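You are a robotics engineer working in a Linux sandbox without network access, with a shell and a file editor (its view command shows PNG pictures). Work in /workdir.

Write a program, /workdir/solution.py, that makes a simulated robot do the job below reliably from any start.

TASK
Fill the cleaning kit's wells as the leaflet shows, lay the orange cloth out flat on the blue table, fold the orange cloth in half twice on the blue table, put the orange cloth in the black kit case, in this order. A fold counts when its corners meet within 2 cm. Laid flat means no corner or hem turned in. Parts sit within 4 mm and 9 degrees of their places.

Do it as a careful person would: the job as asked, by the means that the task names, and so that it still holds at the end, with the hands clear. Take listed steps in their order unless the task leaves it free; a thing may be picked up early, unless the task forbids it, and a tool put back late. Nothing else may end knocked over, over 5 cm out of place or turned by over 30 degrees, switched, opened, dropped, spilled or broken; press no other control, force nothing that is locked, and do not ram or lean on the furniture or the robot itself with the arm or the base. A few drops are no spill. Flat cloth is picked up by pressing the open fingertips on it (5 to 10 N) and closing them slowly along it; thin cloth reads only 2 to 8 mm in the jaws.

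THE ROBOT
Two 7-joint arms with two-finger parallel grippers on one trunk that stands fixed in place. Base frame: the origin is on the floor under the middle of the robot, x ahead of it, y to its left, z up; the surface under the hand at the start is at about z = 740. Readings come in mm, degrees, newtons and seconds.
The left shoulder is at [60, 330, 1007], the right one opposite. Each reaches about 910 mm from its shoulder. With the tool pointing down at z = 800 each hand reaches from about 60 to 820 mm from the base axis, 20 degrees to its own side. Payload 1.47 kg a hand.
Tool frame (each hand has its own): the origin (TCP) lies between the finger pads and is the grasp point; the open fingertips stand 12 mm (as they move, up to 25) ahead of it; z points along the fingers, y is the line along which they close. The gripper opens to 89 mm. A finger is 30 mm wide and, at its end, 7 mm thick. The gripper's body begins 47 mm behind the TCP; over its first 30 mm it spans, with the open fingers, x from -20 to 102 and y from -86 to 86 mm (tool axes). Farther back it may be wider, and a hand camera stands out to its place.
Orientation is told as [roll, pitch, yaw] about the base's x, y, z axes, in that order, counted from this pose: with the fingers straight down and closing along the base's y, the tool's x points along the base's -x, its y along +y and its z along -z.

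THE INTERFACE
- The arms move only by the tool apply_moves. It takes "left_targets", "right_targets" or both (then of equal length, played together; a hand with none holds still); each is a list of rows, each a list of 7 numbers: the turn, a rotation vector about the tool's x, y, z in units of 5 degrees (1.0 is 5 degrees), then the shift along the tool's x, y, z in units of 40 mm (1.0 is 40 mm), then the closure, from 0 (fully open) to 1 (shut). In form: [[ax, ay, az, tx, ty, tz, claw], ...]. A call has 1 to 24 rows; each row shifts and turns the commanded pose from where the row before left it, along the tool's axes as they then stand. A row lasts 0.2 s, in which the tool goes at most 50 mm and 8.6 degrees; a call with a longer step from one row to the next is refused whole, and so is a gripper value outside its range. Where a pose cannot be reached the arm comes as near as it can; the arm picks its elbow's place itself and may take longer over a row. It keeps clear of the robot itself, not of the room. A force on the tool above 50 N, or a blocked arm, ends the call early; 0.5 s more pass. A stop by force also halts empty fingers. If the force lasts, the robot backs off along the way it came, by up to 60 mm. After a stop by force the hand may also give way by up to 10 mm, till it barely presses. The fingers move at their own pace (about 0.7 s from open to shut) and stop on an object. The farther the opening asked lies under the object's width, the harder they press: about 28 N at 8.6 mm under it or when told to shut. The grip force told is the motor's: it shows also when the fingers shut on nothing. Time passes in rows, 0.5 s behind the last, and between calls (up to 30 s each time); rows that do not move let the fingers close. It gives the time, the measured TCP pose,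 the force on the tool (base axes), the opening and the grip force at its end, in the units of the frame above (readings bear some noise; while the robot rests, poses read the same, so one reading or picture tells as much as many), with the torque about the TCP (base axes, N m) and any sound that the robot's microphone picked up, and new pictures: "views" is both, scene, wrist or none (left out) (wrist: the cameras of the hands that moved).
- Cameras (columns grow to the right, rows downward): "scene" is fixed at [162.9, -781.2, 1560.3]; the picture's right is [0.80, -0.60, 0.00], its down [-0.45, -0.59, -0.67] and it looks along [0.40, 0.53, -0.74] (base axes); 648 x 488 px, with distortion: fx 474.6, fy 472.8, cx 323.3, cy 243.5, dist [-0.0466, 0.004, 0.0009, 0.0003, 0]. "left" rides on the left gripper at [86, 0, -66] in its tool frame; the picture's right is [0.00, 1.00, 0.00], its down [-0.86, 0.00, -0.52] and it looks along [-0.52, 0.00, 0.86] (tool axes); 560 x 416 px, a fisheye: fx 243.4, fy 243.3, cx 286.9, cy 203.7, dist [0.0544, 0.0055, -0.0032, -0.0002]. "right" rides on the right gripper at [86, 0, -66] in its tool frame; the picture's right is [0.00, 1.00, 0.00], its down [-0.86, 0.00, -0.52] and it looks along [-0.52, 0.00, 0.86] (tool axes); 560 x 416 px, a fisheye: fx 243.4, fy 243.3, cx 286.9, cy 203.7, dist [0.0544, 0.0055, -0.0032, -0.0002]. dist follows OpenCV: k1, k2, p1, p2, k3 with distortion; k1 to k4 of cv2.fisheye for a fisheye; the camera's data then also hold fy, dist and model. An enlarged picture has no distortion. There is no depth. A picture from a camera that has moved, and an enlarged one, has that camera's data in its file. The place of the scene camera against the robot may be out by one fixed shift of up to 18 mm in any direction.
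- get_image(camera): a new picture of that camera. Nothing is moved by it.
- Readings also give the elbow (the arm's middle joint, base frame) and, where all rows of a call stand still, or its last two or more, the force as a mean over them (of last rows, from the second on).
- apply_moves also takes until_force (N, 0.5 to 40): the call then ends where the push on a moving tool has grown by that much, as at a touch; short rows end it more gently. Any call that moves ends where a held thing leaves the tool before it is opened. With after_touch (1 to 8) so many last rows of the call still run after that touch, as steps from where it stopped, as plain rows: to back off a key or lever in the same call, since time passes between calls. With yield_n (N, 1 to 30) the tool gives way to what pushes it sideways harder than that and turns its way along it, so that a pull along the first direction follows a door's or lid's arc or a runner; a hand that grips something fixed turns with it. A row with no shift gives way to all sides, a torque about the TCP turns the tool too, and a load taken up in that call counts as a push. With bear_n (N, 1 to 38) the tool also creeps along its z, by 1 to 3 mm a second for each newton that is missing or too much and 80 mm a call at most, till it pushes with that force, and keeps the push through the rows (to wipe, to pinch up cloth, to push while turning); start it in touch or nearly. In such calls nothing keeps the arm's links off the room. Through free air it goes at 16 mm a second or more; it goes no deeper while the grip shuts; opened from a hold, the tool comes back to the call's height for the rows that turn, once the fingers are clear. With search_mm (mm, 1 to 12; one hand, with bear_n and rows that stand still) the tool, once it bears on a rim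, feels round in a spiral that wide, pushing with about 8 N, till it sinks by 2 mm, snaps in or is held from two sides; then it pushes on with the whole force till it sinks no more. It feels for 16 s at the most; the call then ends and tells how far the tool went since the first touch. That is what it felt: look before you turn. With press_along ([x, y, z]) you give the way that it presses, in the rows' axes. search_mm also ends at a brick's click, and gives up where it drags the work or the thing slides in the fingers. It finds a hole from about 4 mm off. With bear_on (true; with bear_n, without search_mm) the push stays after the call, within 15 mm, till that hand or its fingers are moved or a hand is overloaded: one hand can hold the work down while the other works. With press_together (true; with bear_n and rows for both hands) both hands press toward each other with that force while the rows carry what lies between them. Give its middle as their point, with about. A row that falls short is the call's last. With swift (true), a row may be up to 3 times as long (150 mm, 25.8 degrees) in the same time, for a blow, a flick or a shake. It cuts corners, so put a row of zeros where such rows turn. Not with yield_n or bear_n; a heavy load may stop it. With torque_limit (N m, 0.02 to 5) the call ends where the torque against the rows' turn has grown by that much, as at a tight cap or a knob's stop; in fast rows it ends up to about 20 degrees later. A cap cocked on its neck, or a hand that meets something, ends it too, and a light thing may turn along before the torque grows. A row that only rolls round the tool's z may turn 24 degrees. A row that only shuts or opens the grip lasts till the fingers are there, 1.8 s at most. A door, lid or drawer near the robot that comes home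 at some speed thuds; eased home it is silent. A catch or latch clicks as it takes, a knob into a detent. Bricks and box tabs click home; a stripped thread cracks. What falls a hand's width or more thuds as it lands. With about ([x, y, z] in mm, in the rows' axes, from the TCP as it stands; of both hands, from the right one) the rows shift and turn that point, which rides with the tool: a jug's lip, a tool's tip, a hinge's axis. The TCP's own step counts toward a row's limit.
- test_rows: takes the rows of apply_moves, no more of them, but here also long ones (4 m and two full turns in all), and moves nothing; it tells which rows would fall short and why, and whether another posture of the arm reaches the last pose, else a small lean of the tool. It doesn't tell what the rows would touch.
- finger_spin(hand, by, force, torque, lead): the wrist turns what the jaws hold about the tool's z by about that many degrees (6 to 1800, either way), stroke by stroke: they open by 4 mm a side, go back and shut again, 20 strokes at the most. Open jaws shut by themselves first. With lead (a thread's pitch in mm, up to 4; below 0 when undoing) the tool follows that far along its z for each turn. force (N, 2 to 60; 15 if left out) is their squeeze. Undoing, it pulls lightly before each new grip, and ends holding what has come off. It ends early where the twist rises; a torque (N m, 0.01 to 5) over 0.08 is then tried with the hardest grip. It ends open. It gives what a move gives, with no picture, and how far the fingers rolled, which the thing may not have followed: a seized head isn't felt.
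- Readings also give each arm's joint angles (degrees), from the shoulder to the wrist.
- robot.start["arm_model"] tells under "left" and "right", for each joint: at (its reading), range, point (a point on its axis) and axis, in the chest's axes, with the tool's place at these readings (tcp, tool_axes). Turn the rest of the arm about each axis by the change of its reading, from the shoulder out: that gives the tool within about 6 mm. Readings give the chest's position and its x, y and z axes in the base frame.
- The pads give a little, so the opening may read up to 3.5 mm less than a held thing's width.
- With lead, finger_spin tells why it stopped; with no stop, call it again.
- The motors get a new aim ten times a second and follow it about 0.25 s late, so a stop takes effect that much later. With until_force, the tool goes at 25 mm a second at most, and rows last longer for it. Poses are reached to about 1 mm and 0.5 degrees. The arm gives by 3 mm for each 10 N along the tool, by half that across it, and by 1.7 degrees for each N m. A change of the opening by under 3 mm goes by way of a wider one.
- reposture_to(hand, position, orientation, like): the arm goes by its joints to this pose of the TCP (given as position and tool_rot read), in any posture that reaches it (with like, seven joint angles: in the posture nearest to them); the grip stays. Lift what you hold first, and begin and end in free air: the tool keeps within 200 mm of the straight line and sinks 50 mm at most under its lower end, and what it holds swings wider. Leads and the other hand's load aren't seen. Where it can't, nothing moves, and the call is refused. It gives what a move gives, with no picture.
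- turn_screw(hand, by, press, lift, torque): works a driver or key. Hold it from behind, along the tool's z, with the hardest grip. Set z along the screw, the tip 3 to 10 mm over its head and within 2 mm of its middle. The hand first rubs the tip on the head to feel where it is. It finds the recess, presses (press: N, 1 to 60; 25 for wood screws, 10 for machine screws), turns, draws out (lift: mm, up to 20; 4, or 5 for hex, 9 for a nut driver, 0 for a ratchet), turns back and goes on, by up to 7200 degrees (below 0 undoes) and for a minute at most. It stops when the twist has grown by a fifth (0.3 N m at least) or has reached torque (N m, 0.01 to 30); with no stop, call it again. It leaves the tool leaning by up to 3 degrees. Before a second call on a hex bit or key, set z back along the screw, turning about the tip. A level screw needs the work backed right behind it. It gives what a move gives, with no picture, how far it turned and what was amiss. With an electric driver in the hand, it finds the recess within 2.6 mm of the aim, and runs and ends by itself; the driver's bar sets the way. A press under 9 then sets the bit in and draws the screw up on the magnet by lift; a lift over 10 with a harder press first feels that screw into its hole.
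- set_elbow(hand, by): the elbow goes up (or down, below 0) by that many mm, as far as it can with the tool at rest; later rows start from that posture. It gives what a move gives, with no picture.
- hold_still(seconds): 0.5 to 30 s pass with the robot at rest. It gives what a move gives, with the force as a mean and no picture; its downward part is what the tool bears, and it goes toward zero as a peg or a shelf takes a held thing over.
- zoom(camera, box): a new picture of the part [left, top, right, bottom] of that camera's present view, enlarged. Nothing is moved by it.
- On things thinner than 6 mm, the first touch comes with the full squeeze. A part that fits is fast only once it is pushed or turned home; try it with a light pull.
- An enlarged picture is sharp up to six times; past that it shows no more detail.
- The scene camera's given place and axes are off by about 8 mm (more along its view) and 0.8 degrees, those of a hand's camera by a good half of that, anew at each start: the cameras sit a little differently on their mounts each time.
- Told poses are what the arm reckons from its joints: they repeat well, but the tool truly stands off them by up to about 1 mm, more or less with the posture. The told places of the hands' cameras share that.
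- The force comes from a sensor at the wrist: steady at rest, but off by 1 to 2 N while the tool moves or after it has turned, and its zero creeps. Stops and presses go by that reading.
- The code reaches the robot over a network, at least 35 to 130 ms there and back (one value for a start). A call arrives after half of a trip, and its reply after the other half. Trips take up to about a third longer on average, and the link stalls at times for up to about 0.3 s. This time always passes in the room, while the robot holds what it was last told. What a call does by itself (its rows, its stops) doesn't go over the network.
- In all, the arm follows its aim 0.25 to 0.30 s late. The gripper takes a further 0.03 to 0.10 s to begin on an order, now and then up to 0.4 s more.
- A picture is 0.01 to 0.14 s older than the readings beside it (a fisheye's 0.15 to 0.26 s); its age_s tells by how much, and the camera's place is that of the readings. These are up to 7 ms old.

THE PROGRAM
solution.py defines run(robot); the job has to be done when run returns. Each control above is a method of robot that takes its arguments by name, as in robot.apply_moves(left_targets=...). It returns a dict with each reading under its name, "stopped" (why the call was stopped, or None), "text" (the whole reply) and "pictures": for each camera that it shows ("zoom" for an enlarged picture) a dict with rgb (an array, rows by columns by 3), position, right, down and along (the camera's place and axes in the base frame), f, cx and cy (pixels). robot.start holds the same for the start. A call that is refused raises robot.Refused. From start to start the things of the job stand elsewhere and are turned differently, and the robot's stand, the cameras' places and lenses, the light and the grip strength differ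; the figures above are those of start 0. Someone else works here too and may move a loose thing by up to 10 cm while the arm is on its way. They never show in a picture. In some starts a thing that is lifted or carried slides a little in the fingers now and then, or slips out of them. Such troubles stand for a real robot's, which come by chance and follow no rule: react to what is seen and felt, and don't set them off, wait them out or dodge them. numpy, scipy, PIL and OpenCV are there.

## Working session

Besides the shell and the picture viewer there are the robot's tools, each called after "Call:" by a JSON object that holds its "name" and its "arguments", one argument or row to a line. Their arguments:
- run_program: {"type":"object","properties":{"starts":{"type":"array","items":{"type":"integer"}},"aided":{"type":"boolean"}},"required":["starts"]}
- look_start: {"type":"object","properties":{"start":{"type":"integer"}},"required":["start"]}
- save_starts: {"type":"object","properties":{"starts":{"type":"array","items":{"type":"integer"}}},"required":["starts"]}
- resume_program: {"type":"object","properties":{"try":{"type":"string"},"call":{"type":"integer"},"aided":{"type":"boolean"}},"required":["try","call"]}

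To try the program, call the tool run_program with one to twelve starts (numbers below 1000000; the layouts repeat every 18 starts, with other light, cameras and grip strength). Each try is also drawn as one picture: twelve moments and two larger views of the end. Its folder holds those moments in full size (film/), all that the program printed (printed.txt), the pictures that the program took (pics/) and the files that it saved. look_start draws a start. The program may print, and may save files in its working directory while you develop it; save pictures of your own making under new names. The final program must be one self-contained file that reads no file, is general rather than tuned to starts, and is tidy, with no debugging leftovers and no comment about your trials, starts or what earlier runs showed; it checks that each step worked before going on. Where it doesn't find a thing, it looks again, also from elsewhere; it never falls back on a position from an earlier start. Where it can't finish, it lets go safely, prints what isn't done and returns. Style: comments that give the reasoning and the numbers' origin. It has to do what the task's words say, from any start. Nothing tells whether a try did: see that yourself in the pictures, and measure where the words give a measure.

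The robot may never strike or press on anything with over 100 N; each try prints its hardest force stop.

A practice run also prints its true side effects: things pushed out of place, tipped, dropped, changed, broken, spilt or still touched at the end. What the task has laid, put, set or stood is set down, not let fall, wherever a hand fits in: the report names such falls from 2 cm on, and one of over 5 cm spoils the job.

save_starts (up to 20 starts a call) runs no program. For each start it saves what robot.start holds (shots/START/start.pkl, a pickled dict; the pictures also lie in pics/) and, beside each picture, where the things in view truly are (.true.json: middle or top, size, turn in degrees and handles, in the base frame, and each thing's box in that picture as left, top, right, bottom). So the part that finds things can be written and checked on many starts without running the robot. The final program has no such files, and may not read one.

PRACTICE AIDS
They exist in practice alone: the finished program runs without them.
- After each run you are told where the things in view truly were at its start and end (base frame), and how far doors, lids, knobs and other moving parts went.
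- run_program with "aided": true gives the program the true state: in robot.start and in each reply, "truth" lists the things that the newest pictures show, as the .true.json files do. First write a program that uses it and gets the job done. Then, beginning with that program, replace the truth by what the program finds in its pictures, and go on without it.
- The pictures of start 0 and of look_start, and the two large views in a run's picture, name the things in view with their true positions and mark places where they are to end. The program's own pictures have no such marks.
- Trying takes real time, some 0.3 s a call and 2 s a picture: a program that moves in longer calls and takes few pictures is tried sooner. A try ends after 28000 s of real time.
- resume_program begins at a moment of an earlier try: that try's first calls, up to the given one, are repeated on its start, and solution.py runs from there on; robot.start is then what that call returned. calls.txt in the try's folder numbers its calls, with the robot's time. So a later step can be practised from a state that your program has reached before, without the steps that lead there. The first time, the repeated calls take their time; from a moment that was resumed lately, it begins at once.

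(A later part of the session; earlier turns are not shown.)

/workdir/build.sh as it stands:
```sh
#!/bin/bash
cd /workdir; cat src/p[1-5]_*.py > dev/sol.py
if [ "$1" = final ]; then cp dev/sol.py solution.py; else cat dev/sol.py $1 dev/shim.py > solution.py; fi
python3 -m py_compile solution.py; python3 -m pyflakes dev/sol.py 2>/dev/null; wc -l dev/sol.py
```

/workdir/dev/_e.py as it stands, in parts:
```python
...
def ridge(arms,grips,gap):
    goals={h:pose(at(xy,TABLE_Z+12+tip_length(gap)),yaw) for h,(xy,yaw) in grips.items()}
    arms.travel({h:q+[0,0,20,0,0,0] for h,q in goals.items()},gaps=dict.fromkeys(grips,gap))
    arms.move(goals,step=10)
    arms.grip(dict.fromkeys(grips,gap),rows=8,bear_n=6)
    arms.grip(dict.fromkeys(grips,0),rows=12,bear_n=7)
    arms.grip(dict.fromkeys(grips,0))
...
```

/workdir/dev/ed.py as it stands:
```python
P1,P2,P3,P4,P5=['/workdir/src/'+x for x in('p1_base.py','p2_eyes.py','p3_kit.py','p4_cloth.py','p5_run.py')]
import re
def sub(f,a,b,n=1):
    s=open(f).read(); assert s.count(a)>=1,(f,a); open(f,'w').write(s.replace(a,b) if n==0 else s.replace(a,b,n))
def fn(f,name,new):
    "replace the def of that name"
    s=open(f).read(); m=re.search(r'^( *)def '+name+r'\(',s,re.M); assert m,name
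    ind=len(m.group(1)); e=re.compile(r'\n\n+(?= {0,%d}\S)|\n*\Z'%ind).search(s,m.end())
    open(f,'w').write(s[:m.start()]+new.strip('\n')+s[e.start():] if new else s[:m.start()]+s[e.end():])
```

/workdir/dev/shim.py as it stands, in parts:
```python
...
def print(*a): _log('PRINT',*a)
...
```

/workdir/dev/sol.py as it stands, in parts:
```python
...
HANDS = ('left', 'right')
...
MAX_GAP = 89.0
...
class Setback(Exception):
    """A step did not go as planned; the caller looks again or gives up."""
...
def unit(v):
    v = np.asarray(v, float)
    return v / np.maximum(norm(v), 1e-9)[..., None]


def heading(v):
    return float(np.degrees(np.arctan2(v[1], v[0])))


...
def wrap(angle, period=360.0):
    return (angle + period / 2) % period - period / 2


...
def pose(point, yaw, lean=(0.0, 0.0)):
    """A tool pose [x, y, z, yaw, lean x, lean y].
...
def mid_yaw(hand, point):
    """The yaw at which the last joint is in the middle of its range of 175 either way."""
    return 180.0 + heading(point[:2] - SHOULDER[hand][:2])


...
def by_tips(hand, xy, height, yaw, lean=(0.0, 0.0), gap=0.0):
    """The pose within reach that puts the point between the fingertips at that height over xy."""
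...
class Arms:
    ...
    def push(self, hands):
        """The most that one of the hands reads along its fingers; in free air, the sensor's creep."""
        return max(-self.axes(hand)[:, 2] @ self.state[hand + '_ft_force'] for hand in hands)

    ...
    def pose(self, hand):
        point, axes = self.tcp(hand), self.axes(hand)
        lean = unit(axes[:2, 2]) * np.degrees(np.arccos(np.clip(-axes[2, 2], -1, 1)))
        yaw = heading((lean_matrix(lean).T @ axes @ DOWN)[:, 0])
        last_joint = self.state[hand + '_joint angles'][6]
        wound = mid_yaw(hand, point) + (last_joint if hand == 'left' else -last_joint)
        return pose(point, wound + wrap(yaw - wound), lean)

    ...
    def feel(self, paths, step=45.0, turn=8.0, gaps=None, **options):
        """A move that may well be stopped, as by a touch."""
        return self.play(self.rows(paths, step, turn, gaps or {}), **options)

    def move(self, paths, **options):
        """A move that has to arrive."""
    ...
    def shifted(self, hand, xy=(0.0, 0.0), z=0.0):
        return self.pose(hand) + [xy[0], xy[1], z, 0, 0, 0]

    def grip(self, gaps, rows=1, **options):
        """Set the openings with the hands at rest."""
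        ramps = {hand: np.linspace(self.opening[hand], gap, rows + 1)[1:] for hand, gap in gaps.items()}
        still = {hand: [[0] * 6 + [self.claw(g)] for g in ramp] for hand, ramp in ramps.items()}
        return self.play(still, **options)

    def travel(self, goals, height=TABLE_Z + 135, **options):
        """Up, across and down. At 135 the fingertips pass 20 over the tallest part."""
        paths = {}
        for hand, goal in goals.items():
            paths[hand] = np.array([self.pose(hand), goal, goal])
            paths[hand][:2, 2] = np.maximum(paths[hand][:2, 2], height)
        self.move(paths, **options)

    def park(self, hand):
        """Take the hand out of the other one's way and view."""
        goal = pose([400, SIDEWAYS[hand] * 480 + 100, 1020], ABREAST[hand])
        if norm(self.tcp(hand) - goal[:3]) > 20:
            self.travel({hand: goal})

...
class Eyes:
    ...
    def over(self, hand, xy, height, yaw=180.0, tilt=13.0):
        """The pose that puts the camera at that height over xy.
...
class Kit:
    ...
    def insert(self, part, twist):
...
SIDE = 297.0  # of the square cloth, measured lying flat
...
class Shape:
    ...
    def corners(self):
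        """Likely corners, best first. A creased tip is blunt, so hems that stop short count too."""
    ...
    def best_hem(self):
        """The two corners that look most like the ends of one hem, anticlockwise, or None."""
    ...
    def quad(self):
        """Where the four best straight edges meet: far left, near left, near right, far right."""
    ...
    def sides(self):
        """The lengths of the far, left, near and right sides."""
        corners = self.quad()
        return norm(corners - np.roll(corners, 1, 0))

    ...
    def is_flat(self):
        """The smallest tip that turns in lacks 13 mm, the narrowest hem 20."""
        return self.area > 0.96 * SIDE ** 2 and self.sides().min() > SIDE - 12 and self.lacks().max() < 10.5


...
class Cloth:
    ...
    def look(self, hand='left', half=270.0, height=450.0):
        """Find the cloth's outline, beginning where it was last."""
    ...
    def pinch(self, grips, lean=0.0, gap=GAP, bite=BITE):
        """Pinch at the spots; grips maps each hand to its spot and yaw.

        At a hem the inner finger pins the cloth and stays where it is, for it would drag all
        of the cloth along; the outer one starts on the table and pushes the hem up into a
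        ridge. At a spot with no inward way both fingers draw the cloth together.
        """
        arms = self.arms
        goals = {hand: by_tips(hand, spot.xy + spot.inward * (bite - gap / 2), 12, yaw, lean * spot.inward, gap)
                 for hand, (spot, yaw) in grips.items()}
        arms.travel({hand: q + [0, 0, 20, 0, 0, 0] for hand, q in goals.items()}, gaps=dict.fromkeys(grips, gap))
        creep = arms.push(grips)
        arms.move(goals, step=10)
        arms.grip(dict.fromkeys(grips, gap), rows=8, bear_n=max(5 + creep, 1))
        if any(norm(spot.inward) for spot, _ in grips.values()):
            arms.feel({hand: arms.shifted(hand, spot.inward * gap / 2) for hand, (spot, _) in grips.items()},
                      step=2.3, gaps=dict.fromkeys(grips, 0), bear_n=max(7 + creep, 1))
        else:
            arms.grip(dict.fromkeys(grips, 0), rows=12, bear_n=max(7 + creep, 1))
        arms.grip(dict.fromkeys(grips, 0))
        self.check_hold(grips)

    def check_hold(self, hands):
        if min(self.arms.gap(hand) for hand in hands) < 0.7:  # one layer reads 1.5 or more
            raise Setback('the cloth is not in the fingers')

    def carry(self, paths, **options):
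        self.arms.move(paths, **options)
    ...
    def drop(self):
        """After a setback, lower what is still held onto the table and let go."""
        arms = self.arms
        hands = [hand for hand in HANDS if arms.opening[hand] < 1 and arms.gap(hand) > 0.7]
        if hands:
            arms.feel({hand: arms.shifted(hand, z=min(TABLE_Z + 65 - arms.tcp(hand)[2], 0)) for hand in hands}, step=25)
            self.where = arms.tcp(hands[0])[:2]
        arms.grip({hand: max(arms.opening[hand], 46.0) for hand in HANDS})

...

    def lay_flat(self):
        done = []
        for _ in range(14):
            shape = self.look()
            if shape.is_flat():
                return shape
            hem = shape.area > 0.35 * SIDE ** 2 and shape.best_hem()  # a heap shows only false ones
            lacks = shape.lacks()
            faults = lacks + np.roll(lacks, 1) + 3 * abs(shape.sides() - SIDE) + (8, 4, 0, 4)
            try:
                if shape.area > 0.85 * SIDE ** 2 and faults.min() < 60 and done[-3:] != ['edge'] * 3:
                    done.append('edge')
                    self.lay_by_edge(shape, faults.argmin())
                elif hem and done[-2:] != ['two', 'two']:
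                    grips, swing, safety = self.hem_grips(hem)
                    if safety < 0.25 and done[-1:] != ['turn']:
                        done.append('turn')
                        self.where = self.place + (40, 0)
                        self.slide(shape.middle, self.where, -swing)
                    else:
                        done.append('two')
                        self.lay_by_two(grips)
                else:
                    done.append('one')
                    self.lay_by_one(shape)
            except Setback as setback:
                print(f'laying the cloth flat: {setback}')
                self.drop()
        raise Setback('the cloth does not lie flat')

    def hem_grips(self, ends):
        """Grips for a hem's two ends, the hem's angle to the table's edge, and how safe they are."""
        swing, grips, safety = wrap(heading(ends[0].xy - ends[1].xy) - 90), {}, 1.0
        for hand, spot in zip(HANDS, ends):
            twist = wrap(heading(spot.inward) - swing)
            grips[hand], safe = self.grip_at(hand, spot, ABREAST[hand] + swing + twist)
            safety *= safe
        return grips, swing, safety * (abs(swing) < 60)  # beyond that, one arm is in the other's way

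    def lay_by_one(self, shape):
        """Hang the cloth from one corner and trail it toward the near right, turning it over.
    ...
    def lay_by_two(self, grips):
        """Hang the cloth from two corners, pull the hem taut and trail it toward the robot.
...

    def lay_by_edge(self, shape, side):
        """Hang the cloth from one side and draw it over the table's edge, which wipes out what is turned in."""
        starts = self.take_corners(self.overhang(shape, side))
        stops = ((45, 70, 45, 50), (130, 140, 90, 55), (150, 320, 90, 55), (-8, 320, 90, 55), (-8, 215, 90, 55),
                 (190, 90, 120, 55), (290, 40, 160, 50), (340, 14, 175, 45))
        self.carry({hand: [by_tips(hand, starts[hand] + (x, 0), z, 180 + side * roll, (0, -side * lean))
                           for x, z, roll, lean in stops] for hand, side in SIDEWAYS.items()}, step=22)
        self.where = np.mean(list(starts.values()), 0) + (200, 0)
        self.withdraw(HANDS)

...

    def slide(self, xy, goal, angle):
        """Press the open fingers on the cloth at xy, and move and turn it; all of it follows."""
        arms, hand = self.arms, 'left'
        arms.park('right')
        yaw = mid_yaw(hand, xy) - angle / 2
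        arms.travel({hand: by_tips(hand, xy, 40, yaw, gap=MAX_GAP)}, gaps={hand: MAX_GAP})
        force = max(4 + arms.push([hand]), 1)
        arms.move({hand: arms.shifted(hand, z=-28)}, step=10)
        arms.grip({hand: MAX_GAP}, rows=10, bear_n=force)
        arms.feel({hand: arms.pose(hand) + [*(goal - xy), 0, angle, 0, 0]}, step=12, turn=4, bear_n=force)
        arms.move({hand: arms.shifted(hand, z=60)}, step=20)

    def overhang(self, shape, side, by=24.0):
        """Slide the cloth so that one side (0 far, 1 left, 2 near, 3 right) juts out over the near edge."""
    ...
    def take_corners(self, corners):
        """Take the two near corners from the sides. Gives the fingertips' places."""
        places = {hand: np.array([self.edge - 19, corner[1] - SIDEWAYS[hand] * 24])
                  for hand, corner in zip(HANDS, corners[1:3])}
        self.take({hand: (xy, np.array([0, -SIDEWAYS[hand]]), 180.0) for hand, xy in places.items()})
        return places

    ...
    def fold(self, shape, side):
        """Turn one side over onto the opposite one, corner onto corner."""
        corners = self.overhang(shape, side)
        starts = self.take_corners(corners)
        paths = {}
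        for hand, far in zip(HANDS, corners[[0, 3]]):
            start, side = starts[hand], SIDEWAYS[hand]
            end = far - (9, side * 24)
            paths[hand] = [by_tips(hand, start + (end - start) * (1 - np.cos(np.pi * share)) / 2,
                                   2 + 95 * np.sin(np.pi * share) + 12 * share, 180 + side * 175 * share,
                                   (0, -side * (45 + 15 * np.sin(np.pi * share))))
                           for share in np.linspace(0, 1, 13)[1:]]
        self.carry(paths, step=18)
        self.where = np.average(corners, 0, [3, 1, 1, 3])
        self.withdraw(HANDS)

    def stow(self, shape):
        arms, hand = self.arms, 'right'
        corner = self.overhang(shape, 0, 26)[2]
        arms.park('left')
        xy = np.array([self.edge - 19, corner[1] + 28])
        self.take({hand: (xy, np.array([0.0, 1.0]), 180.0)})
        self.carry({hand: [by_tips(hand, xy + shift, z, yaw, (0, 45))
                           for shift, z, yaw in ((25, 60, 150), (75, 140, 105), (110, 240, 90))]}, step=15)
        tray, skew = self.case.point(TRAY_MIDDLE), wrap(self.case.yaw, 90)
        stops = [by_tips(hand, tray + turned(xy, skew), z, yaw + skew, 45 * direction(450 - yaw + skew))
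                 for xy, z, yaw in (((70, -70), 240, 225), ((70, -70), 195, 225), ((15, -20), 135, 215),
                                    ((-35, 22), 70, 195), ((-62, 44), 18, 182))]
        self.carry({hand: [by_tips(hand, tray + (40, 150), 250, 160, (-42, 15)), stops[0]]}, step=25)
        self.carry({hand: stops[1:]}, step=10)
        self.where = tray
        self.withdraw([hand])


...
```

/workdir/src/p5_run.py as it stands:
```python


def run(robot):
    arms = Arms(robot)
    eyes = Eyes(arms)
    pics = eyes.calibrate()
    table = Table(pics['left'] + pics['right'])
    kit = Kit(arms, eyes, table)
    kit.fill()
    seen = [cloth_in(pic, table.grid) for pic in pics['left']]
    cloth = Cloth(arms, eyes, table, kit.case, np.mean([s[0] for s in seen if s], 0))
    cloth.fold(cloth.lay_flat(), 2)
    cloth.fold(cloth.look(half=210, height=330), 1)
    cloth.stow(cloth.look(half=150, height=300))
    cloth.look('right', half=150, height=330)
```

```bash
cd /workdir && python3 - <<'E'
import sys; sys.path.insert(0,'dev')
from ed import *
fn(P4,'pinch','''
    def pinch(self, grips):
        """Pinch at the spots; grips maps each hand to its spot and yaw.

        A tip that stands up is caught by closing the jaws just over the table, which spares it
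        a pleat. Elsewhere the inner finger pins the cloth and stays where it is, for it would
        drag all of it along; the outer one starts on the table and pushes the hem into a ridge.
        """
        arms = self.arms

        def jaws(inner, gap, height):
            return {hand: by_tips(hand, spot.xy + spot.inward * (inner - gap / 2), height, yaw, gap=gap)
                    for hand, (spot, yaw) in grips.items()}

        arms.travel(jaws(30, 40, 32), gaps=dict.fromkeys(grips, 40))
        arms.move(jaws(30, 40, 4), step=10)
        arms.feel(jaws(20, 0, 3.5), step=1.5, gaps=dict.fromkeys(grips, 0))
        arms.grip(dict.fromkeys(grips, 0))
        grips = {hand: grip for hand, grip in grips.items() if not self.holds(hand)}
        if grips:
            arms.move(jaws(20, 0, 14))
            arms.move(jaws(self.BITE, self.GAP, 12), step=3, gaps=dict.fromkeys(grips, self.GAP))
            creep = arms.push(grips)
            arms.grip(dict.fromkeys(grips, self.GAP), rows=8, bear_n=max(5 + creep, 1))
            arms.feel({hand: arms.shifted(hand, spot.inward * self.GAP / 2) for hand, (spot, _) in grips.items()},
                      step=2.3, gaps=dict.fromkeys(grips, 0), bear_n=max(7 + creep, 1))
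            arms.grip(dict.fromkeys(grips, 0))
            self.check_hold(grips)

    def holds(self, hand):
        return self.arms.opening[hand] < 1 and self.arms.gap(hand) > 0.7  # one layer reads 1.5 or more
''')
fn(P4,'check_hold','''
    def check_hold(self, hands):
        if not all(map(self.holds, hands)):
            raise Setback('the cloth is not in the fingers')
''')
sub(P4,"hands = [hand for hand in HANDS if arms.opening[hand] < 1 and arms.gap(hand) > 0.7]","hands = list(filter(self.holds, HANDS))")
fn(P4,'lay_flat','''
    def lay_flat(self):
        done = ['']
        for _ in range(14):
            shape = self.look()
            lacks = shape.lacks()
            spread = shape.area > 0.85 * SIDE ** 2 and abs(shape.sides()[2] - SIDE) < 15 and lacks[1:3].max() < 25
            hem = shape.area > 0.35 * SIDE ** 2 and shape.best_hem()  # a heap shows only false ones
            grips, swing, safety = self.hem_grips(hem) if hem else (None, 0, 0)
            try:
                if spread and done[-1] != 'smooth' and ((lacks > 8) & (lacks < 35)).any():
                    done.append('smooth')
                    self.smooth(shape)
                elif shape.is_flat():
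                    return shape
                elif spread:
                    done.append('edge')
                    self.lay_by_edge(shape)
                elif hem and safety < 0.25 and done[-2:] != ['turn'] * 2:
                    done.append('turn')
                    self.where = self.place + (40, 0)
                    self.slide(shape.middle, self.where, -swing)
                elif safety > 0.1 and done[-2:] != ['two'] * 2:
                    done.append('two')
                    self.lay_by_two(grips)
                else:
                    done.append('one')
                    self.lay_by_one(shape)
            except Setback as setback:
                print(f'laying the cloth flat: {setback}')
                self.drop()
        raise Setback('the cloth does not lie flat')

    def smooth(self, shape):
        """Stroke out the tips that stand up or lie turned over.

        The inner finger pins the cloth; a lean of 4 lets the outer one skim it as the jaws open.
        """
        arms, hand = self.arms, 'left'
        for corner, lack in zip(shape.quad(), shape.lacks()):
            if 8 < lack < 35:
                outward, gap = unit(corner - shape.middle), max(2 * lack + 15, 52)
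                middle = mid_yaw(hand, corner)
                yaw = middle + wrap(heading(outward) + 90 - middle, 180)
                start, end = (by_tips(hand, corner - outward * (gap - g / 2), 12 + g * 0.035, yaw, 4 * outward, g)
                              for g in (6, gap))
                force = self.press(hand, start, 6, 6)
                arms.feel({hand: arms.pose(hand) + end - start}, step=2, gaps={hand: gap}, bear_n=force)
                arms.grip({hand: gap})
                arms.move({hand: arms.shifted(hand, z=50)}, step=20)

    def press(self, hand, q, gap, force):
        """Bear on the cloth from the pose q, which is 12 over it. Gives the force to keep asking for."""
        arms = self.arms
        arms.travel({hand: q + [0, 0, 28, 0, 0, 0]}, gaps={hand: gap})
        force = max(force + arms.push([hand]), 1)
        arms.move({hand: q}, step=10)
        arms.grip({hand: gap}, rows=10, bear_n=force)
        return force
''')
sub(P4,'''    def lay_by_edge(self, shape, side):
        """Hang the cloth from one side and draw it over the table's edge, which wipes out what is turned in."""
        starts = self.take_corners(self.overhang(shape, side))''','''    def lay_by_edge(self, shape):
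        """Hang the cloth from its near side and draw it over the table's edge.

        That wipes out pleats and loose hems. It also turns the cloth over, so that a tip which
        was creased under lies on top, where it can be stroked out.
        """
        starts = self.take_corners(self.overhang(shape, 2))''')
fn(P4,'slide','''
    def slide(self, xy, goal, angle):
        """Press the open fingers on the cloth at xy, and move and turn it; all of it follows."""
        arms, hand = self.arms, 'left'
        arms.park('right')
        force = self.press(hand, by_tips(hand, xy, 12, mid_yaw(hand, xy) - angle / 2, gap=MAX_GAP), MAX_GAP, 4)
        arms.feel({hand: arms.pose(hand) + [*(goal - xy), 0, angle, 0, 0]}, step=12, turn=4, bear_n=force)
        arms.move({hand: arms.shifted(hand, z=60)}, step=20)
''')
fn(P4,'withdraw','''
    def withdraw(self, hands, by=30.0):
        """Raise the upper finger alone, then draw the lower one out from under the cloth.

        A folded edge springs open to some 15 mm and would stay caught in narrower jaws.
        """
        arms, gap = self.arms, 40.0
        backs = {hand: -unit(arms.pose(hand)[4:]) for hand in hands}
        rise = (gap - 6) / 2 * np.sqrt(0.5)
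        arms.feel({hand: arms.shifted(hand, -rise * back, rise) for hand, back in backs.items()},
                  step=2.5, gaps=dict.fromkeys(hands, gap))
        arms.move({hand: [arms.shifted(hand, by * back, 6), arms.shifted(hand, (by + 10) * back, 80)]
                   for hand, back in backs.items()}, step=10)
''')
sub(P4,"start + (end - start) * (1 - np.cos(np.pi * share)) / 2,","start + (end - start) * (1 - np.cos(np.pi * share)) / 2 - (0, side * 2 * np.sin(np.pi * share)),")
sub(P4,"end = far - (9, side * 24)","end = far - (9, side * 25.5)")
sub(P4,"self.withdraw([hand])","self.withdraw([hand], 26)")
E
./build.sh
```

```text
1283 dev/sol.py
```

Call:
{"name": "run_program", "arguments": {
  "starts": [0,2,3,4,5,7,8,9,10,11,13,17],
  "aided": true
}}

```text
start 0: the program ran to its end; ended at 735 s after 388 calls; force stops 0; side effects: none; picture: runs/035_start0/film.png
truly, at the start (base frame, mm): solvent bottle middle [653.0, -310.0, 784.0], turned 165.0 degrees; swab tube middle [674.0, -152.0, 781.0], turned 86.0 degrees; reel cleaner middle [671.0, -207.0, 776.0], turned -148.0 degrees; orange cloth middle [622.0, 219.0, 757.0], its own corners [[572.0, 295.0, 746.0], [615.0, 216.0, 741.0], [558.0, 186.0, 757.0], [682.0, 321.0, 741.0]], 26% lying open; blue table top [680.0, 50.0, 740.0], turned -90.0 degrees; black kit case top [490.0, -204.0, 744.0], turned -90.0 degrees; black kit case middle [490.0, -240.0, 755.0], turned -90.0 degrees
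truly, at the end (base frame, mm): solvent bottle middle [551.0, -343.0, 787.0], turned -165.0 degrees; swab tube middle [491.0, -343.0, 785.0], turned 176.0 degrees; reel cleaner middle [429.0, -343.0, 780.0], turned -90.0 degrees; orange cloth middle [494.0, -193.0, 753.0], its own corners [[422.0, -127.0, 750.0], [427.0, -124.0, 745.0], [418.0, -138.0, 753.0], [419.0, -135.0, 752.0]], 24% lying open; blue table top [680.0, 50.0, 740.0], turned -90.0 degrees; black kit case top [490.0, -204.0, 744.0], turned -90.0 degrees; black kit case middle [490.0, -240.0, 755.0], turned -90.0 degrees

start 2: the program ran to its end; ended at 408 s after 217 calls; force stops 0; side effects: kit cloth is still touched; picture: runs/035_start2/film.png
truly, at the start (base frame, mm): solvent bottle middle [680.0, -24.0, 784.0], turned 11.0 degrees; swab tube middle [710.0, -333.0, 781.0], turned -45.0 degrees; reel cleaner middle [627.0, -67.0, 776.0], turned 90.0 degrees; orange cloth middle [570.0, 229.0, 762.0], its own corners [[528.0, 309.0, 748.0], [550.0, 232.0, 742.0], [522.0, 230.0, 758.0], [668.0, 296.0, 741.0]], 24% lying open; blue table top [680.0, 100.0, 740.0], turned -90.0 degrees; black kit case top [490.0, -154.0, 744.0], turned -90.0 degrees; black kit case middle [490.0, -190.0, 755.0], turned -90.0 degrees; leaflet middle [875.0, -181.0, 873.0], turned -91.0 degrees
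truly, at the end (base frame, mm): solvent bottle middle [553.0, -293.0, 787.0], turned -33.0 degrees; swab tube middle [492.0, -293.0, 785.0], turned 15.0 degrees; reel cleaner middle [430.0, -292.0, 780.0], turned 90.0 degrees; orange cloth middle [395.0, 285.0, 785.0], its own corners [[373.0, 276.0, 873.0], [377.0, 268.0, 874.0], [369.0, 277.0, 875.0], [374.0, 266.0, 876.0]], 15% lying open; blue table top [680.0, 100.0, 740.0], turned -90.0 degrees; black kit case top [490.0, -154.0, 744.0], turned -90.0 degrees

start 3: the program ran to its end; ended at 459 s after 235 calls; force stops 0; side effects: none; picture: runs/035_start3/film.png
truly, at the start (base frame, mm): solvent bottle middle [631.0, -355.0, 784.0], turned 75.0 degrees; swab tube middle [706.0, -317.0, 781.0], turned -6.0 degrees; reel cleaner middle [725.0, -165.0, 776.0], turned 62.0 degrees; orange cloth middle [508.0, 220.0, 761.0], its own corners [[413.0, 243.0, 752.0], [482.0, 205.0, 743.0], [539.0, 124.0, 784.0], [545.0, 347.0, 741.0]], 28% lying open; blue table top [680.0, 0.0, 740.0], turned -90.0 degrees; black kit case top [490.0, -254.0, 744.0], turned -90.0 degrees
truly, at the end (base frame, mm): solvent bottle middle [551.0, -392.0, 787.0], turned 76.0 degrees; swab tube middle [491.0, -393.0, 785.0], turned -67.0 degrees; reel cleaner middle [430.0, -392.0, 780.0], turned -90.0 degrees; orange cloth middle [497.0, -234.0, 753.0], its own corners [[421.0, -180.0, 751.0], [422.0, -179.0, 745.0], [427.0, -177.0, 753.0], [423.0, -176.0, 752.0]], 23% lying open; blue table top [680.0, 0.0, 740.0], turned -90.0 degrees; black kit case top [490.0, -254.0, 744.0], turned -90.0 degrees; black kit case middle [490.0, -290.0, 755.0], turned -90.0 degrees

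start 4: the program ran to its end; ended at 794 s after 413 calls; force stops 0; side effects: none; picture: runs/035_start4/film.png
truly, at the start (base frame, mm): solvent bottle middle [627.0, 14.0, 784.0], turned 64.0 degrees; swab tube middle [694.0, -134.0, 781.0], turned -88.0 degrees; reel cleaner middle [501.0, -49.0, 776.0], turned -50.0 degrees; orange cloth middle [490.0, 271.0, 760.0], its own corners [[418.0, 324.0, 754.0], [483.0, 266.0, 741.0], [466.0, 242.0, 796.0], [532.0, 374.0, 741.0]], 28% lying open; blue table top [630.0, 50.0, 740.0], turned -90.0 degrees; black kit case top [440.0, -204.0, 744.0], turned -90.0 degrees
truly, at the end (base frame, mm): solvent bottle middle [503.0, -343.0, 787.0], turned 64.0 degrees; swab tube middle [442.0, -343.0, 785.0], turned -13.0 degrees; reel cleaner middle [380.0, -343.0, 780.0], turned -90.0 degrees; orange cloth middle [444.0, -188.0, 753.0], its own corners [[377.0, -128.0, 745.0], [377.0, -142.0, 763.0], [368.0, -146.0, 756.0], [374.0, -130.0, 746.0]], 24% lying open; blue table top [630.0, 50.0, 740.0], turned -90.0 degrees; black kit case top [440.0, -204.0, 744.0], turned -90.0 degrees; black kit case middle [440.0, -240.0, 755.0], turned -90.0 degrees

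start 5: the program ran to its end; ended at 471 s after 248 calls; force stops 0; side effects: none; picture: runs/035_start5/film.png
truly, at the start (base frame, mm): solvent bottle middle [693.0, -269.0, 784.0], turned -67.0 degrees; swab tube middle [524.0, -36.0, 781.0], turned 71.0 degrees; reel cleaner middle [626.0, -447.0, 776.0], turned 17.0 degrees; orange cloth middle [603.0, 328.0, 761.0], its own corners [[553.0, 406.0, 751.0], [573.0, 321.0, 742.0], [526.0, 288.0, 741.0], [687.0, 381.0, 741.0]], 22% lying open; blue table top [680.0, 50.0, 740.0], turned -90.0 degrees; black kit case top [490.0, -204.0, 744.0], turned -90.0 degrees
truly, at the end (base frame, mm): solvent bottle middle [552.0, -342.0, 787.0], turned -111.0 degrees; swab tube middle [491.0, -343.0, 785.0], turned 71.0 degrees; reel cleaner middle [429.0, -342.0, 780.0], turned -90.0 degrees; orange cloth middle [497.0, -196.0, 752.0], its own corners [[420.0, -141.0, 746.0], [421.0, -136.0, 745.0], [426.0, -130.0, 750.0], [429.0, -125.0, 750.0]], 25% lying open; blue table top [680.0, 50.0, 740.0], turned -90.0 degrees; black kit case top [490.0, -204.0, 744.0], turned -90.0 degrees; black kit case middle [490.0, -240.0, 755.0], turned -90.0 degrees

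start 7: the program ran to its end; ended at 375 s after 206 calls; force stops 0; side effects: kit case is still touched; kit cloth is still touched; picture: runs/035_start7/film.png
truly, at the start (base frame, mm): solvent bottle middle [596.0, -453.0, 784.0], turned -128.0 degrees; swab tube middle [600.0, -164.0, 781.0], turned -80.0 degrees; reel cleaner middle [660.0, -323.0, 776.0], turned -153.0 degrees; orange cloth middle [560.0, 223.0, 760.0], its own corners [[465.0, 248.0, 745.0], [535.0, 204.0, 743.0], [538.0, 180.0, 763.0], [597.0, 333.0, 741.0]], 28% lying open; blue table top [630.0, 0.0, 740.0], turned -90.0 degrees; black kit case top [440.0, -254.0, 744.0], turned -90.0 degrees; black kit case middle [440.0, -290.0, 755.0], turned -90.0 degrees; leaflet middle [827.0, -327.0, 873.0], turned -97.0 degrees
truly, at the end (base frame, mm): solvent bottle middle [503.0, -393.0, 787.0], turned -101.0 degrees; swab tube middle [444.0, -392.0, 785.0], turned -80.0 degrees; reel cleaner middle [383.0, -393.0, 780.0], turned 90.0 degrees; orange cloth middle [439.0, 308.0, 765.0], its own corners [[398.0, 377.0, 851.0], [397.0, 361.0, 848.0], [552.0, 377.0, 741.0], [548.0, 383.0, 741.0]], 31% lying open; blue table top [630.0, 0.0, 740.0], turned -90.0 degrees; black kit case top [442.0, -254.0, 744.0], turned -90.0 degrees

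start 8: the program ran to its end; ended at 636 s after 347 calls; force stops 0; side effects: none; picture: runs/035_start8/film.png
truly, at the start (base frame, mm): solvent bottle middle [619.0, -145.0, 784.0], turned -22.0 degrees; swab tube middle [497.0, 12.0, 781.0], turned 122.0 degrees; reel cleaner middle [627.0, -321.0, 776.0], turned -85.0 degrees; orange cloth middle [477.0, 284.0, 760.0], its own corners [[394.0, 337.0, 751.0], [457.0, 282.0, 741.0], [451.0, 176.0, 742.0], [566.0, 378.0, 741.0]], 30% lying open; blue table top [580.0, 50.0, 740.0], turned -90.0 degrees; black kit case top [390.0, -204.0, 744.0], turned -90.0 degrees; black kit case middle [390.0, -240.0, 755.0], turned -90.0 degrees; leaflet middle [783.0, -254.0, 873.0], turned -94.0 degrees
truly, at the end (base frame, mm): solvent bottle middle [453.0, -345.0, 787.0], turned -79.0 degrees; swab tube middle [393.0, -345.0, 785.0], turned 122.0 degrees; reel cleaner middle [331.0, -344.0, 780.0], turned -90.0 degrees; orange cloth middle [484.0, 246.0, 748.0], its own corners [[475.0, 316.0, 744.0], [430.0, 46.0, 748.0], [534.0, 303.0, 742.0], [536.0, 406.0, 748.0]], 48% lying open; blue table top [580.0, 50.0, 740.0], turned -90.0 degrees; black kit case top [390.0, -206.0, 744.0], turned -90.0 degrees; black kit case middle [390.0, -242.0, 755.0], turned -90.0 degrees; leaflet middle [783.0, -254.0, 873.0], turned -94.0 degrees

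start 9: the program ran to its end; ended at 570 s after 275 calls; force stops 0; side effects: none; picture: runs/035_start9/film.png
truly, at the start (base frame, mm): solvent bottle middle [554.0, -192.0, 784.0], turned -25.0 degrees; swab tube middle [607.0, -64.0, 781.0], turned 113.0 degrees; reel cleaner middle [578.0, 102.0, 776.0], turned 12.0 degrees; orange cloth middle [485.0, 337.0, 759.0], its own corners [[421.0, 406.0, 751.0], [480.0, 346.0, 741.0], [425.0, 300.0, 745.0], [563.0, 425.0, 741.0]], 27% lying open; blue table top [580.0, 150.0, 740.0], turned -90.0 degrees; black kit case top [390.0, -104.0, 744.0], turned -90.0 degrees
truly, at the end (base frame, mm): solvent bottle middle [453.0, -243.0, 787.0], turned -70.0 degrees; swab tube middle [391.0, -242.0, 785.0], turned 38.0 degrees; reel cleaner middle [330.0, -242.0, 780.0], turned -91.0 degrees; orange cloth middle [395.0, -94.0, 755.0], its own corners [[326.0, -21.0, 750.0], [321.0, -35.0, 746.0], [329.0, -29.0, 750.0], [327.0, -27.0, 755.0]], 24% lying open; blue table top [580.0, 150.0, 740.0], turned -90.0 degrees; black kit case top [390.0, -104.0, 744.0], turned -90.0 degrees; black kit case middle [390.0, -140.0, 755.0], turned -90.0 degrees

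start 10: the program ran to its end; ended at 84 s after 59 calls; force stops 0; side effects: none; picture: runs/035_start10/film.png
truly, at the start (base frame, mm): solvent bottle middle [618.0, -240.0, 784.0], turned 92.0 degrees; swab tube middle [561.0, -54.0, 781.0], turned 76.0 degrees; reel cleaner middle [547.0, -149.0, 776.0], turned -161.0 degrees; orange cloth middle [464.0, 319.0, 763.0], its own corners [[417.0, 395.0, 748.0], [450.0, 317.0, 741.0], [405.0, 286.0, 741.0], [548.0, 385.0, 741.0]], 24% lying open; blue table top [580.0, 150.0, 740.0], turned -90.0 degrees; black kit case top [390.0, -104.0, 744.0], turned -90.0 degrees
truly, at the end (base frame, mm): solvent bottle middle [435.0, -214.0, 785.0], turned -133.0 degrees; swab tube middle [561.0, -54.0, 781.0], turned 76.0 degrees; reel cleaner middle [547.0, -149.0, 776.0], turned -161.0 degrees; orange cloth middle [464.0, 319.0, 763.0], its own corners [[417.0, 395.0, 748.0], [450.0, 317.0, 741.0], [405.0, 286.0, 741.0], [548.0, 385.0, 741.0]], 24% lying open; blue table top [580.0, 150.0, 740.0], turned -90.0 degrees; black kit case top [392.0, -101.0, 744.0], turned -89.0 degrees; black kit case middle [392.0, -138.0, 755.0], turned -89.0 degrees; leaflet middle [776.0, -79.0, 873.0], turned -95.0 degrees

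start 11: the program ran to its end; ended at 456 s after 225 calls; force stops 0; side effects: none; picture: runs/035_start11/film.png
truly, at the start (base frame, mm): solvent bottle middle [543.0, 54.0, 784.0], turned -87.0 degrees; swab tube middle [616.0, 94.0, 781.0], turned -34.0 degrees; reel cleaner middle [638.0, -83.0, 776.0], turned -155.0 degrees; orange cloth middle [465.0, 390.0, 759.0], its own corners [[398.0, 460.0, 741.0], [461.0, 399.0, 741.0], [403.0, 354.0, 751.0], [546.0, 485.0, 741.0]], 26% lying open; blue table top [580.0, 150.0, 740.0], turned -90.0 degrees; black kit case top [407.0, -246.0, 744.0], turned 1.0 degrees; black kit case middle [444.0, -245.0, 755.0], turned 1.0 degrees
truly, at the end (base frame, mm): solvent bottle middle [544.0, -181.0, 787.0], turned -84.0 degrees; swab tube middle [546.0, -242.0, 785.0], turned -64.0 degrees; reel cleaner middle [547.0, -303.0, 780.0], turned -179.0 degrees; orange cloth middle [421.0, -237.0, 751.0], its own corners [[348.0, -168.0, 747.0], [354.0, -164.0, 745.0], [341.0, -189.0, 753.0], [343.0, -181.0, 756.0]], 26% lying open; blue table top [580.0, 150.0, 740.0], turned -90.0 degrees; black kit case top [407.0, -246.0, 744.0], turned 1.0 degrees; black kit case middle [444.0, -245.0, 755.0], turned 1.0 degrees

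start 13: the program ran to its end; ended at 460 s after 226 calls; force stops 0; side effects: none; picture: runs/035_start13/film.png
truly, at the start (base frame, mm): solvent bottle middle [734.0, -360.0, 784.0], turned -19.0 degrees; swab tube middle [709.0, -275.0, 781.0], turned -146.0 degrees; reel cleaner middle [648.0, -148.0, 776.0], turned -14.0 degrees; orange cloth middle [532.0, 209.0, 759.0], its own corners [[461.0, 274.0, 749.0], [522.0, 207.0, 743.0], [490.0, 161.0, 756.0], [592.0, 310.0, 741.0]], 27% lying open; blue table top [680.0, 0.0, 740.0], turned -90.0 degrees; black kit case top [490.0, -254.0, 744.0], turned -90.0 degrees
truly, at the end (base frame, mm): solvent bottle middle [553.0, -393.0, 787.0], turned -94.0 degrees; swab tube middle [493.0, -393.0, 785.0], turned 154.0 degrees; reel cleaner middle [431.0, -392.0, 780.0], turned -90.0 degrees; orange cloth middle [495.0, -241.0, 751.0], its own corners [[422.0, -176.0, 748.0], [426.0, -172.0, 745.0], [424.0, -177.0, 754.0], [423.0, -173.0, 753.0]], 25% lying open; blue table top [680.0, 0.0, 740.0], turned -90.0 degrees; black kit case top [490.0, -254.0, 744.0], turned -90.0 degrees; black kit case middle [490.0, -290.0, 755.0], turned -90.0 degrees

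start 17: the program ran to its end; ended at 903 s after 434 calls; force stops 0; side effects: none; picture: runs/035_start17/film.png
truly, at the start (base frame, mm): solvent bottle middle [636.0, -43.0, 784.0], turned 52.0 degrees; swab tube middle [583.0, -204.0, 781.0], turned 61.0 degrees; reel cleaner middle [641.0, -145.0, 776.0], turned -114.0 degrees; orange cloth middle [522.0, 184.0, 758.0], its own corners [[458.0, 257.0, 741.0], [483.0, 198.0, 741.0], [522.0, 52.0, 741.0], [607.0, 278.0, 741.0]], 34% lying open; blue table top [630.0, 0.0, 740.0], turned -90.0 degrees; black kit case top [440.0, -254.0, 744.0], turned -90.0 degrees; black kit case middle [440.0, -290.0, 755.0], turned -90.0 degrees; leaflet middle [791.0, -152.0, 873.0], turned -94.0 degrees
truly, at the end (base frame, mm): solvent bottle middle [503.0, -392.0, 787.0], turned -9.0 degrees; swab tube middle [442.0, -391.0, 785.0], turned 16.0 degrees; reel cleaner middle [381.0, -392.0, 780.0], turned 90.0 degrees; orange cloth middle [440.0, -238.0, 751.0], its own corners [[365.0, -180.0, 752.0], [369.0, -168.0, 750.0], [366.0, -171.0, 750.0], [364.0, -178.0, 750.0]], 25% lying open; blue table top [630.0, 0.0, 740.0], turned -90.0 degrees; black kit case top [440.0, -254.0, 744.0], turned -90.0 degrees; black kit case middle [440.0, -290.0, 755.0], turned -90.0 degrees
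```

```bash
cd /workdir && dev/S 035
```

```text
035/0 735s one@91: 0.58 | two@113: 0.98 l27,8,3,4 z1,1,6,10 | smooth@139: 0.99 l20,3,2,2 z1,1,6,10 | <stopped in row 7 (left hand): the held thing left the tool; the commanded pose is now t> | edge@157: 0.98 l22,7,6,2 z-24,1,6,10 | smooth@194: 0.98 l22,8,6,2 z-24,1,6,10 | edge@212: 1.00 l4,22,2,0 z14,17,1,1 | smooth@246: 1.00 l5,11,3,0 z14,19,1,1 | edge@258: 1.01 l1,2,1,1 z1,1,4,7 | once@292: s298,148,303,151 0-1(2,-2,9) 3-2(0,2,2) | again@325: s157,148,150,148 3(-3,0,1) 0(-5,7,2) 1(-8,1,18) MAX 20 | stow@358: s141,154,148,147 0(-5,-3,5) 3(-8,-11,7) 2(-9,-14,8) MAX 18
035/2 408s one@97: 0.47 | two@119: 0.98 l2,7,7,1 z1,1,7,14 | once@145: s301,149,298,147 0-1(-7,0,10) 3-2(6,5,-2) | again@172: s149,149,148,149 3(-6,6,0) 0(-2,-4,3) 1(-6,-1,12) MAX 14 | !!the right hand fell short of its goal ¦
035/3 459s one@91: 0.66 | two@113: 0.96 l3,4,10,4 z1,1,6,19 | smooth@139: 0.97 l4,3,6,1 z1,1,7,15 | once@151: s294,146,295,147 0-1(2,-5,9) 3-2(-1,0,2) | again@178: s146,147,149,145 3(-1,1,2) 0(1,-2,3) 1(0,-4,17) MAX 17 | stow@205: s134,153,142,141 0(-1,-1,6) 3(1,3,7) 2(5,2,8) MAX 10
035/4 794s one@96: 0.84 | slide@118: 0.85 | two@129: 0.99 l0,22,8,16 z1,1,5,19 | smooth@155: 0.99 l1,22,6,11 z1,1,5,18 | <the cloth did not follow the hand to the edge> | edge@179: 0.99 l0,21,6,13 z1,1,5,18 | smooth@197: 1.00 l1,26,5,13 z1,1,5,18 | slide@215: 0.97 l9,13,0,6 z1,1,5,18 | smooth@227: 0.97 l9,12,1,6 z1,1,5,18 | <miss> | edge@245: 1.00 l7,15,1,6 z1,1,6,18 | smooth@275: 0.99 l7,11,0,7 z1,1,6,18 | <miss> | edge@287: 0.99 l8,11,-1,7 z1,1,7,18 | smooth@317: 0.99 l8,10,0,6 z1,1,7,18 | once@329: s301,148,298,147 0-3(1,-3,-1) 1-2(8,4,-7) | again@356: s157,155,148,148 2(3,-7,2) 3(-5,8,12) 0(-8,8,14) MAX 22 | stow@383: s148,166,135,133 3(-3,-2,1) 2(-9,-18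,11) 1(0,-14,18) MAX 23
035/5 471s <stopped in row 15 (left hand): the held thing left the tool; the commanded pose is now > | one@91: 0.21 | one@103: 0.57 | two@120: 0.98 l5,5,15,2 z4,1,8,8 | smooth@146: 0.98 l3,5,7,3 z4,1,8,8 | once@158: s297,149,299,149 0-1(-2,0,4) 3-2(1,5,0) | again@185: s161,150,148,150 3(-4,1,1) 0(5,-18,3) 1(1,-15,8) MAX 21 | stow@218: s136,153,156,148 0(-1,-5,1) 2(5,6,5) 3(8,11,5) MAX 19
035/7 375s one@103: 0.77 | two@125: 0.99 l4,6,8,0 z1,1,2,17 | smooth@151: 0.99 l4,6,8,0 z1,1,2,17 | once@163: s296,147,302,147 0-1(7,-5,6) 3-2(5,3,0) | !!stopped in row 19 (right hand): the arm was blocked (forearm on something outside); the commanded pose is now the measured one ¦
035/8 636s one@94: 0.47 | slide@116: 0.48 | one@128: 0.68 | one@145: 0.54 | one@167: 0.68 | one@189: 0.54 | one@206: 0.66 | one@223: 0.48 | one@242: 0.58 | one@259: 0.53 | one@276: 0.62 | one@293: 0.53 | one@317: 0.69 | !!the cloth does not lie flat ¦
035/9 569s one@91: 0.65 | two@113: 0.98 l15,6,4,2 z1,1,6,15 | smooth@139: 0.98 l15,8,4,2 z1,1,6,15 | edge@151: 0.99 l4,14,2,0 z8,12,1,1 | smooth@179: 0.99 l4,10,0,0 z8,16,1,1 | once@191: s292,147,296,145 0-1(6,-5,2) 3-2(6,-2,-7) | again@218: s148,136,148,152 2(-2,-5,3) 0(1,-2,4) 1(4,-17,9) MAX 20 | stow@245: s137,151,157,139 0(5,14,4) 2(8,6,4) 3(6,8,9) MAX 15
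035/10 84s <solvent bottle: it did not go into its well> | !!stopped in row 8 (right hand): the held thing left the tool; the commanded pose is now the measured one ¦
035/11 455s one@93: 0.70 | two@115: 0.98 l6,5,5,2 z11,1,6,16 | once@141: s299,147,296,146 0-1(3,0,1) 3-2(8,4,-2) | again@168: s158,149,149,146 3(-3,8,0) 0(-8,17,2) 1(-13,13,12) MAX 22 | stow@195: s144,154,166,139 0(-6,-4,2) 2(-13,-25,8) 3(-11,-17,11) MAX 29
035/13 460s one@94: 0.49 | two@116: 0.98 l3,5,2,2 z1,1,1,8 | once@142: s296,147,296,147 0-1(-1,-3,7) 3-2(0,0,2) | again@169: s148,146,150,145 3(-1,1,2) 0(-1,-3,5) 1(-3,-3,11) MAX 12 | stow@196: s141,155,153,142 0(-4,-4,3) 3(-3,-1,8) 2(-2,-5,9) MAX 10
035/17 903s one@91: 0.82 | slide@113: 0.77 | two@124: 0.98 l4,20,3,15 z1,1,6,18 | smooth@150: 0.98 l0,20,3,12 z1,1,6,18 | edge@168: 0.68 | two@196: 0.97 l21,6,18,2 z7,13,1,1 | smooth@222: 0.97 l15,6,19,1 z7,19,1,1 | edge@240: 0.98 l1,6,2,20 z1,1,8,10 | smooth@268: 0.98 l1,6,1,12 z1,1,8,19 | <miss> | edge@280: 0.97 l0,6,7,13 z-8,0,7,19 | smooth@310: 0.96 l-1,7,5,13 z-8,0,7,19 | edge@322: 0.98 l5,2,4,1 z6,14,1,1 | once@350: s294,147,299,148 0-3(2,-3,-10) 1-2(1,-1,-2) | again@377: s149,145,148,147 3(0,0,2) 2(-2,3,3) 1(-2,2,4) MAX 5 | stow@404: s136,153,162,137 2(-3,-3,0) 3(-5,-10,0) 0(-4,-12,2) MAX 13
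```

```bash
cd /workdir; cat > dev/T <<'E'
#!/bin/bash
# T run first last [width]: log lines of calls first..last, compact
awk -v a=$2 -v b=$3 '$1~/^[0-9]+$/{n=$1} n>=a&&n<=b' /workdir/runs/${1/\//_start}/log.txt | grep -v "views\|shot\|^EDGE\|^STEP\|^CRASH" | sed -E "${KEEP:-s/\|(solv|swab|reel|black)[^|]*//g};"' s/, /,/g; s/corners.*sides//; s/\{.bear_n[^}]*\}/BEAR/; s/\|orange//; s/ +/ /g; s/^([0-9]+) [0-9.]+ ([a-z_]+>)*([a-z_]+)/\1 \3/; s/out of reach,approached as far as the arm can: row [0-9]+//g; s/ F\[-?[01],-?[01],-?[01]\]//g' | cut -c1-${4:-260}
E
chmod +x dev/T; dev/T 035/2 212 217 330; echo; dev/T 035/7 202 206; echo; KEEP='s/x/x/' dev/T 035/10 38 59 200
```

```text
212 travel l[402,580,1020][0,0,-90] g87.4 
213 travel r[305,193,823][-45,0,-180] g56.6 
214 take r[315,233,760][-45,0,180] g56.6 ([310,215,746,315,212,754,308,212,743,314,205,749],0.27)
215 take r[314,218,761][-45,0,180] g6.6 F[0,1,3] ([310,217,764,315,214,769,308,214,762,315,209,768],0.24)
216 grip r[314,218,761][-45,0,180] g6.6 F[0,1,3] ([310,217,764,316,214,769,308,214,761,315,209,768],0.24)
217 carry r[374,275,869][-27,-38,129] g5.1 ['right hand  (row 11: joint 1 at its end (1 is at the shoulder); short by 9.0 mm and 4.0 degrees)'] ([373,276,873,377,268,874,369,277,875,374,266,876],0.15)
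END

202 travel l[256,402,825][45,0,180] g55.9 r[253,219,827][-45,0,-180] g55.9 
203 take l[262,363,760][45,0,180] g55.9 r[264,257,761][-45,0,180] g55.9 ([267,382,744,264,375,734,559,373,741,556,379,741],0.51)
204 take l[261,374,759][46,0,180] g2.9 F[-2,-7,0] r[261,245,763][-46,0,-180] g2.9 F[0,7,3] ([266,375,761,262,367,752,552,377,741,548,383,741],0.5)
205 grip l[261,374,759][46,0,180] g2.9 F[-2,-8,0] r[262,245,763][-46,0,-180] g2.9 F[-1,8,3] ([266,375,761,262,366,752,552,377,741,548,383,741],0.5)
206 carry l[398,369,854][10,-60,-103] g2.4 F[0,-5,0] r[402,244,857][-9,-60,101] g2.4 F[0,3,-1] ['right hand  (row 19: joint 2,7 at its end (1 is at the shoulder); short by 11.0 mm and 5.0 degrees)','the right forearm leant on something,up to 58 N','hardest pre
END

38 insert {'until_force': 4} r[453,-241,823][0,0,180] g33.2[-0.04,-0.02,0.0] ['stopped in row 3 (right hand): touch'] |solven ([453,-241,788],145.0,0)
39 grip BEAR r[454,-241,823][0,0,180] g33.2 F[-2,-1,7][-0.02,0.12,0.01] 
40 insert r[454,-241,826][0,0,180] g33.2[-0.02,0.03,0.0] |solven ([454,-241,791],145.0,1)
41 insert {'until_force': 4} r[454,-240,823][0,0,180] g33.2[0.01,-0.01,0.01] ['stopped in row 3 (right hand): touch'] |solven ([454,-241,788],145.0,0)
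42 grip BEAR r[454,-240,823][0,0,180] g33.2 F[-4,0,7][-0.02,0.08,0.0] 
43 insert r[455,-241,825][0,0,-180] g33.2 F[-3,0,-1][0.0,0.16,0.02] |solven ([454,-241,789],146.0,1)
44 insert {'until_force': 4} r[455,-241,823][0,0,-180] g33.2 F[-3,0,1][-0.01,0.12,0.0] ['stopped in row 3 (right hand): touch'] |solven ([454,-241,788],146.0,1)
45 grip BEAR r[455,-240,823][0,0,-180] g33.2 F[-6,-1,6][-0.05,0.24,0.0] 
46 insert r[456,-240,826][0,0,180] g33.2 F[-2,0,-1][0.02,0.17,0.02] |solven ([456,-240,791],145.0,1) |black ([392,-140,755],-90.0,0)
47 insert {'until_force': 4} r[457,-240,823][0,0,180] g33.2 F[-4,0,2][-0.03,0.19,0.01] ['stopped in row 3 (right hand): touch'] |solven ([456,-240,788],145.0,1)
48 grip BEAR r[457,-240,823][0,0,180] g33.2 F[-6,0,6][-0.06,0.26,0.02] 
49 insert r[458,-240,826][0,0,180] g33.2 F[-2,-1,-1][-0.06,0.2,-0.01] |solven ([457,-240,791],145.0,2) |black ([392,-140,755],-89.0,0)
50 insert {'until_force': 4} r[458,-239,823][0,0,180] g33.2[-0.01,0.08,0.02] ['stopped in row 3 (right hand): touch'] |solven ([457,-240,788],145.0,2)
51 grip BEAR r[459,-239,823][0,0,180] g33.2 F[-6,-2,8][-0.13,0.18,0.01] 
52 insert r[458,-239,826][0,0,180] g33.2 F[0,-3,-2][-0.15,0.03,0.02] |solven ([457,-239,791],145.0,2) |black ([392,-139,755],-89.0,0)
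53 insert {'until_force': 4} r[458,-238,824][0,0,180] g33.2 F[0,-3,0][-0.15,0.06,0.01] ['stopped in row 4 (right hand): touch'] |solven ([457,-239,788],145.0,2)
54 grip BEAR r[458,-238,824][0,0,180] g33.2 F[-3,-4,7][-0.16,0.1,0.02] 
55 insert r[459,-237,826][0,0,-180] g33.2 F[0,-2,-1][-0.22,0.01,0.01] |solven ([458,-238,790],146.0,2) |black ([392,-138,755],-89.0,0)
56 insert {'until_force': 4} r[459,-237,824][0,0,-180] g33.2[-0.04,0.02,0.01] ['stopped in row 3 (right hand): touch'] |solven ([458,-238,788],146.0,2)
57 grip BEAR r[459,-237,823][0,0,-180] g33.2 F[-3,-4,7][-0.22,0.1,0.04] 
58 insert r[459,-237,826][0,0,180] g33.2 F[-1,-2,-1][-0.15,0.07,0.03] |solven ([458,-238,791],145.0,2)
PRINT solvent bottle: it did not go into its well
59 travel r[544,-238,906][0,0,180] g0.0 ['stopped in row 8 (right hand): the held thing left the tool'] |solven ([435,-214,785],-133.0,89)
END
```

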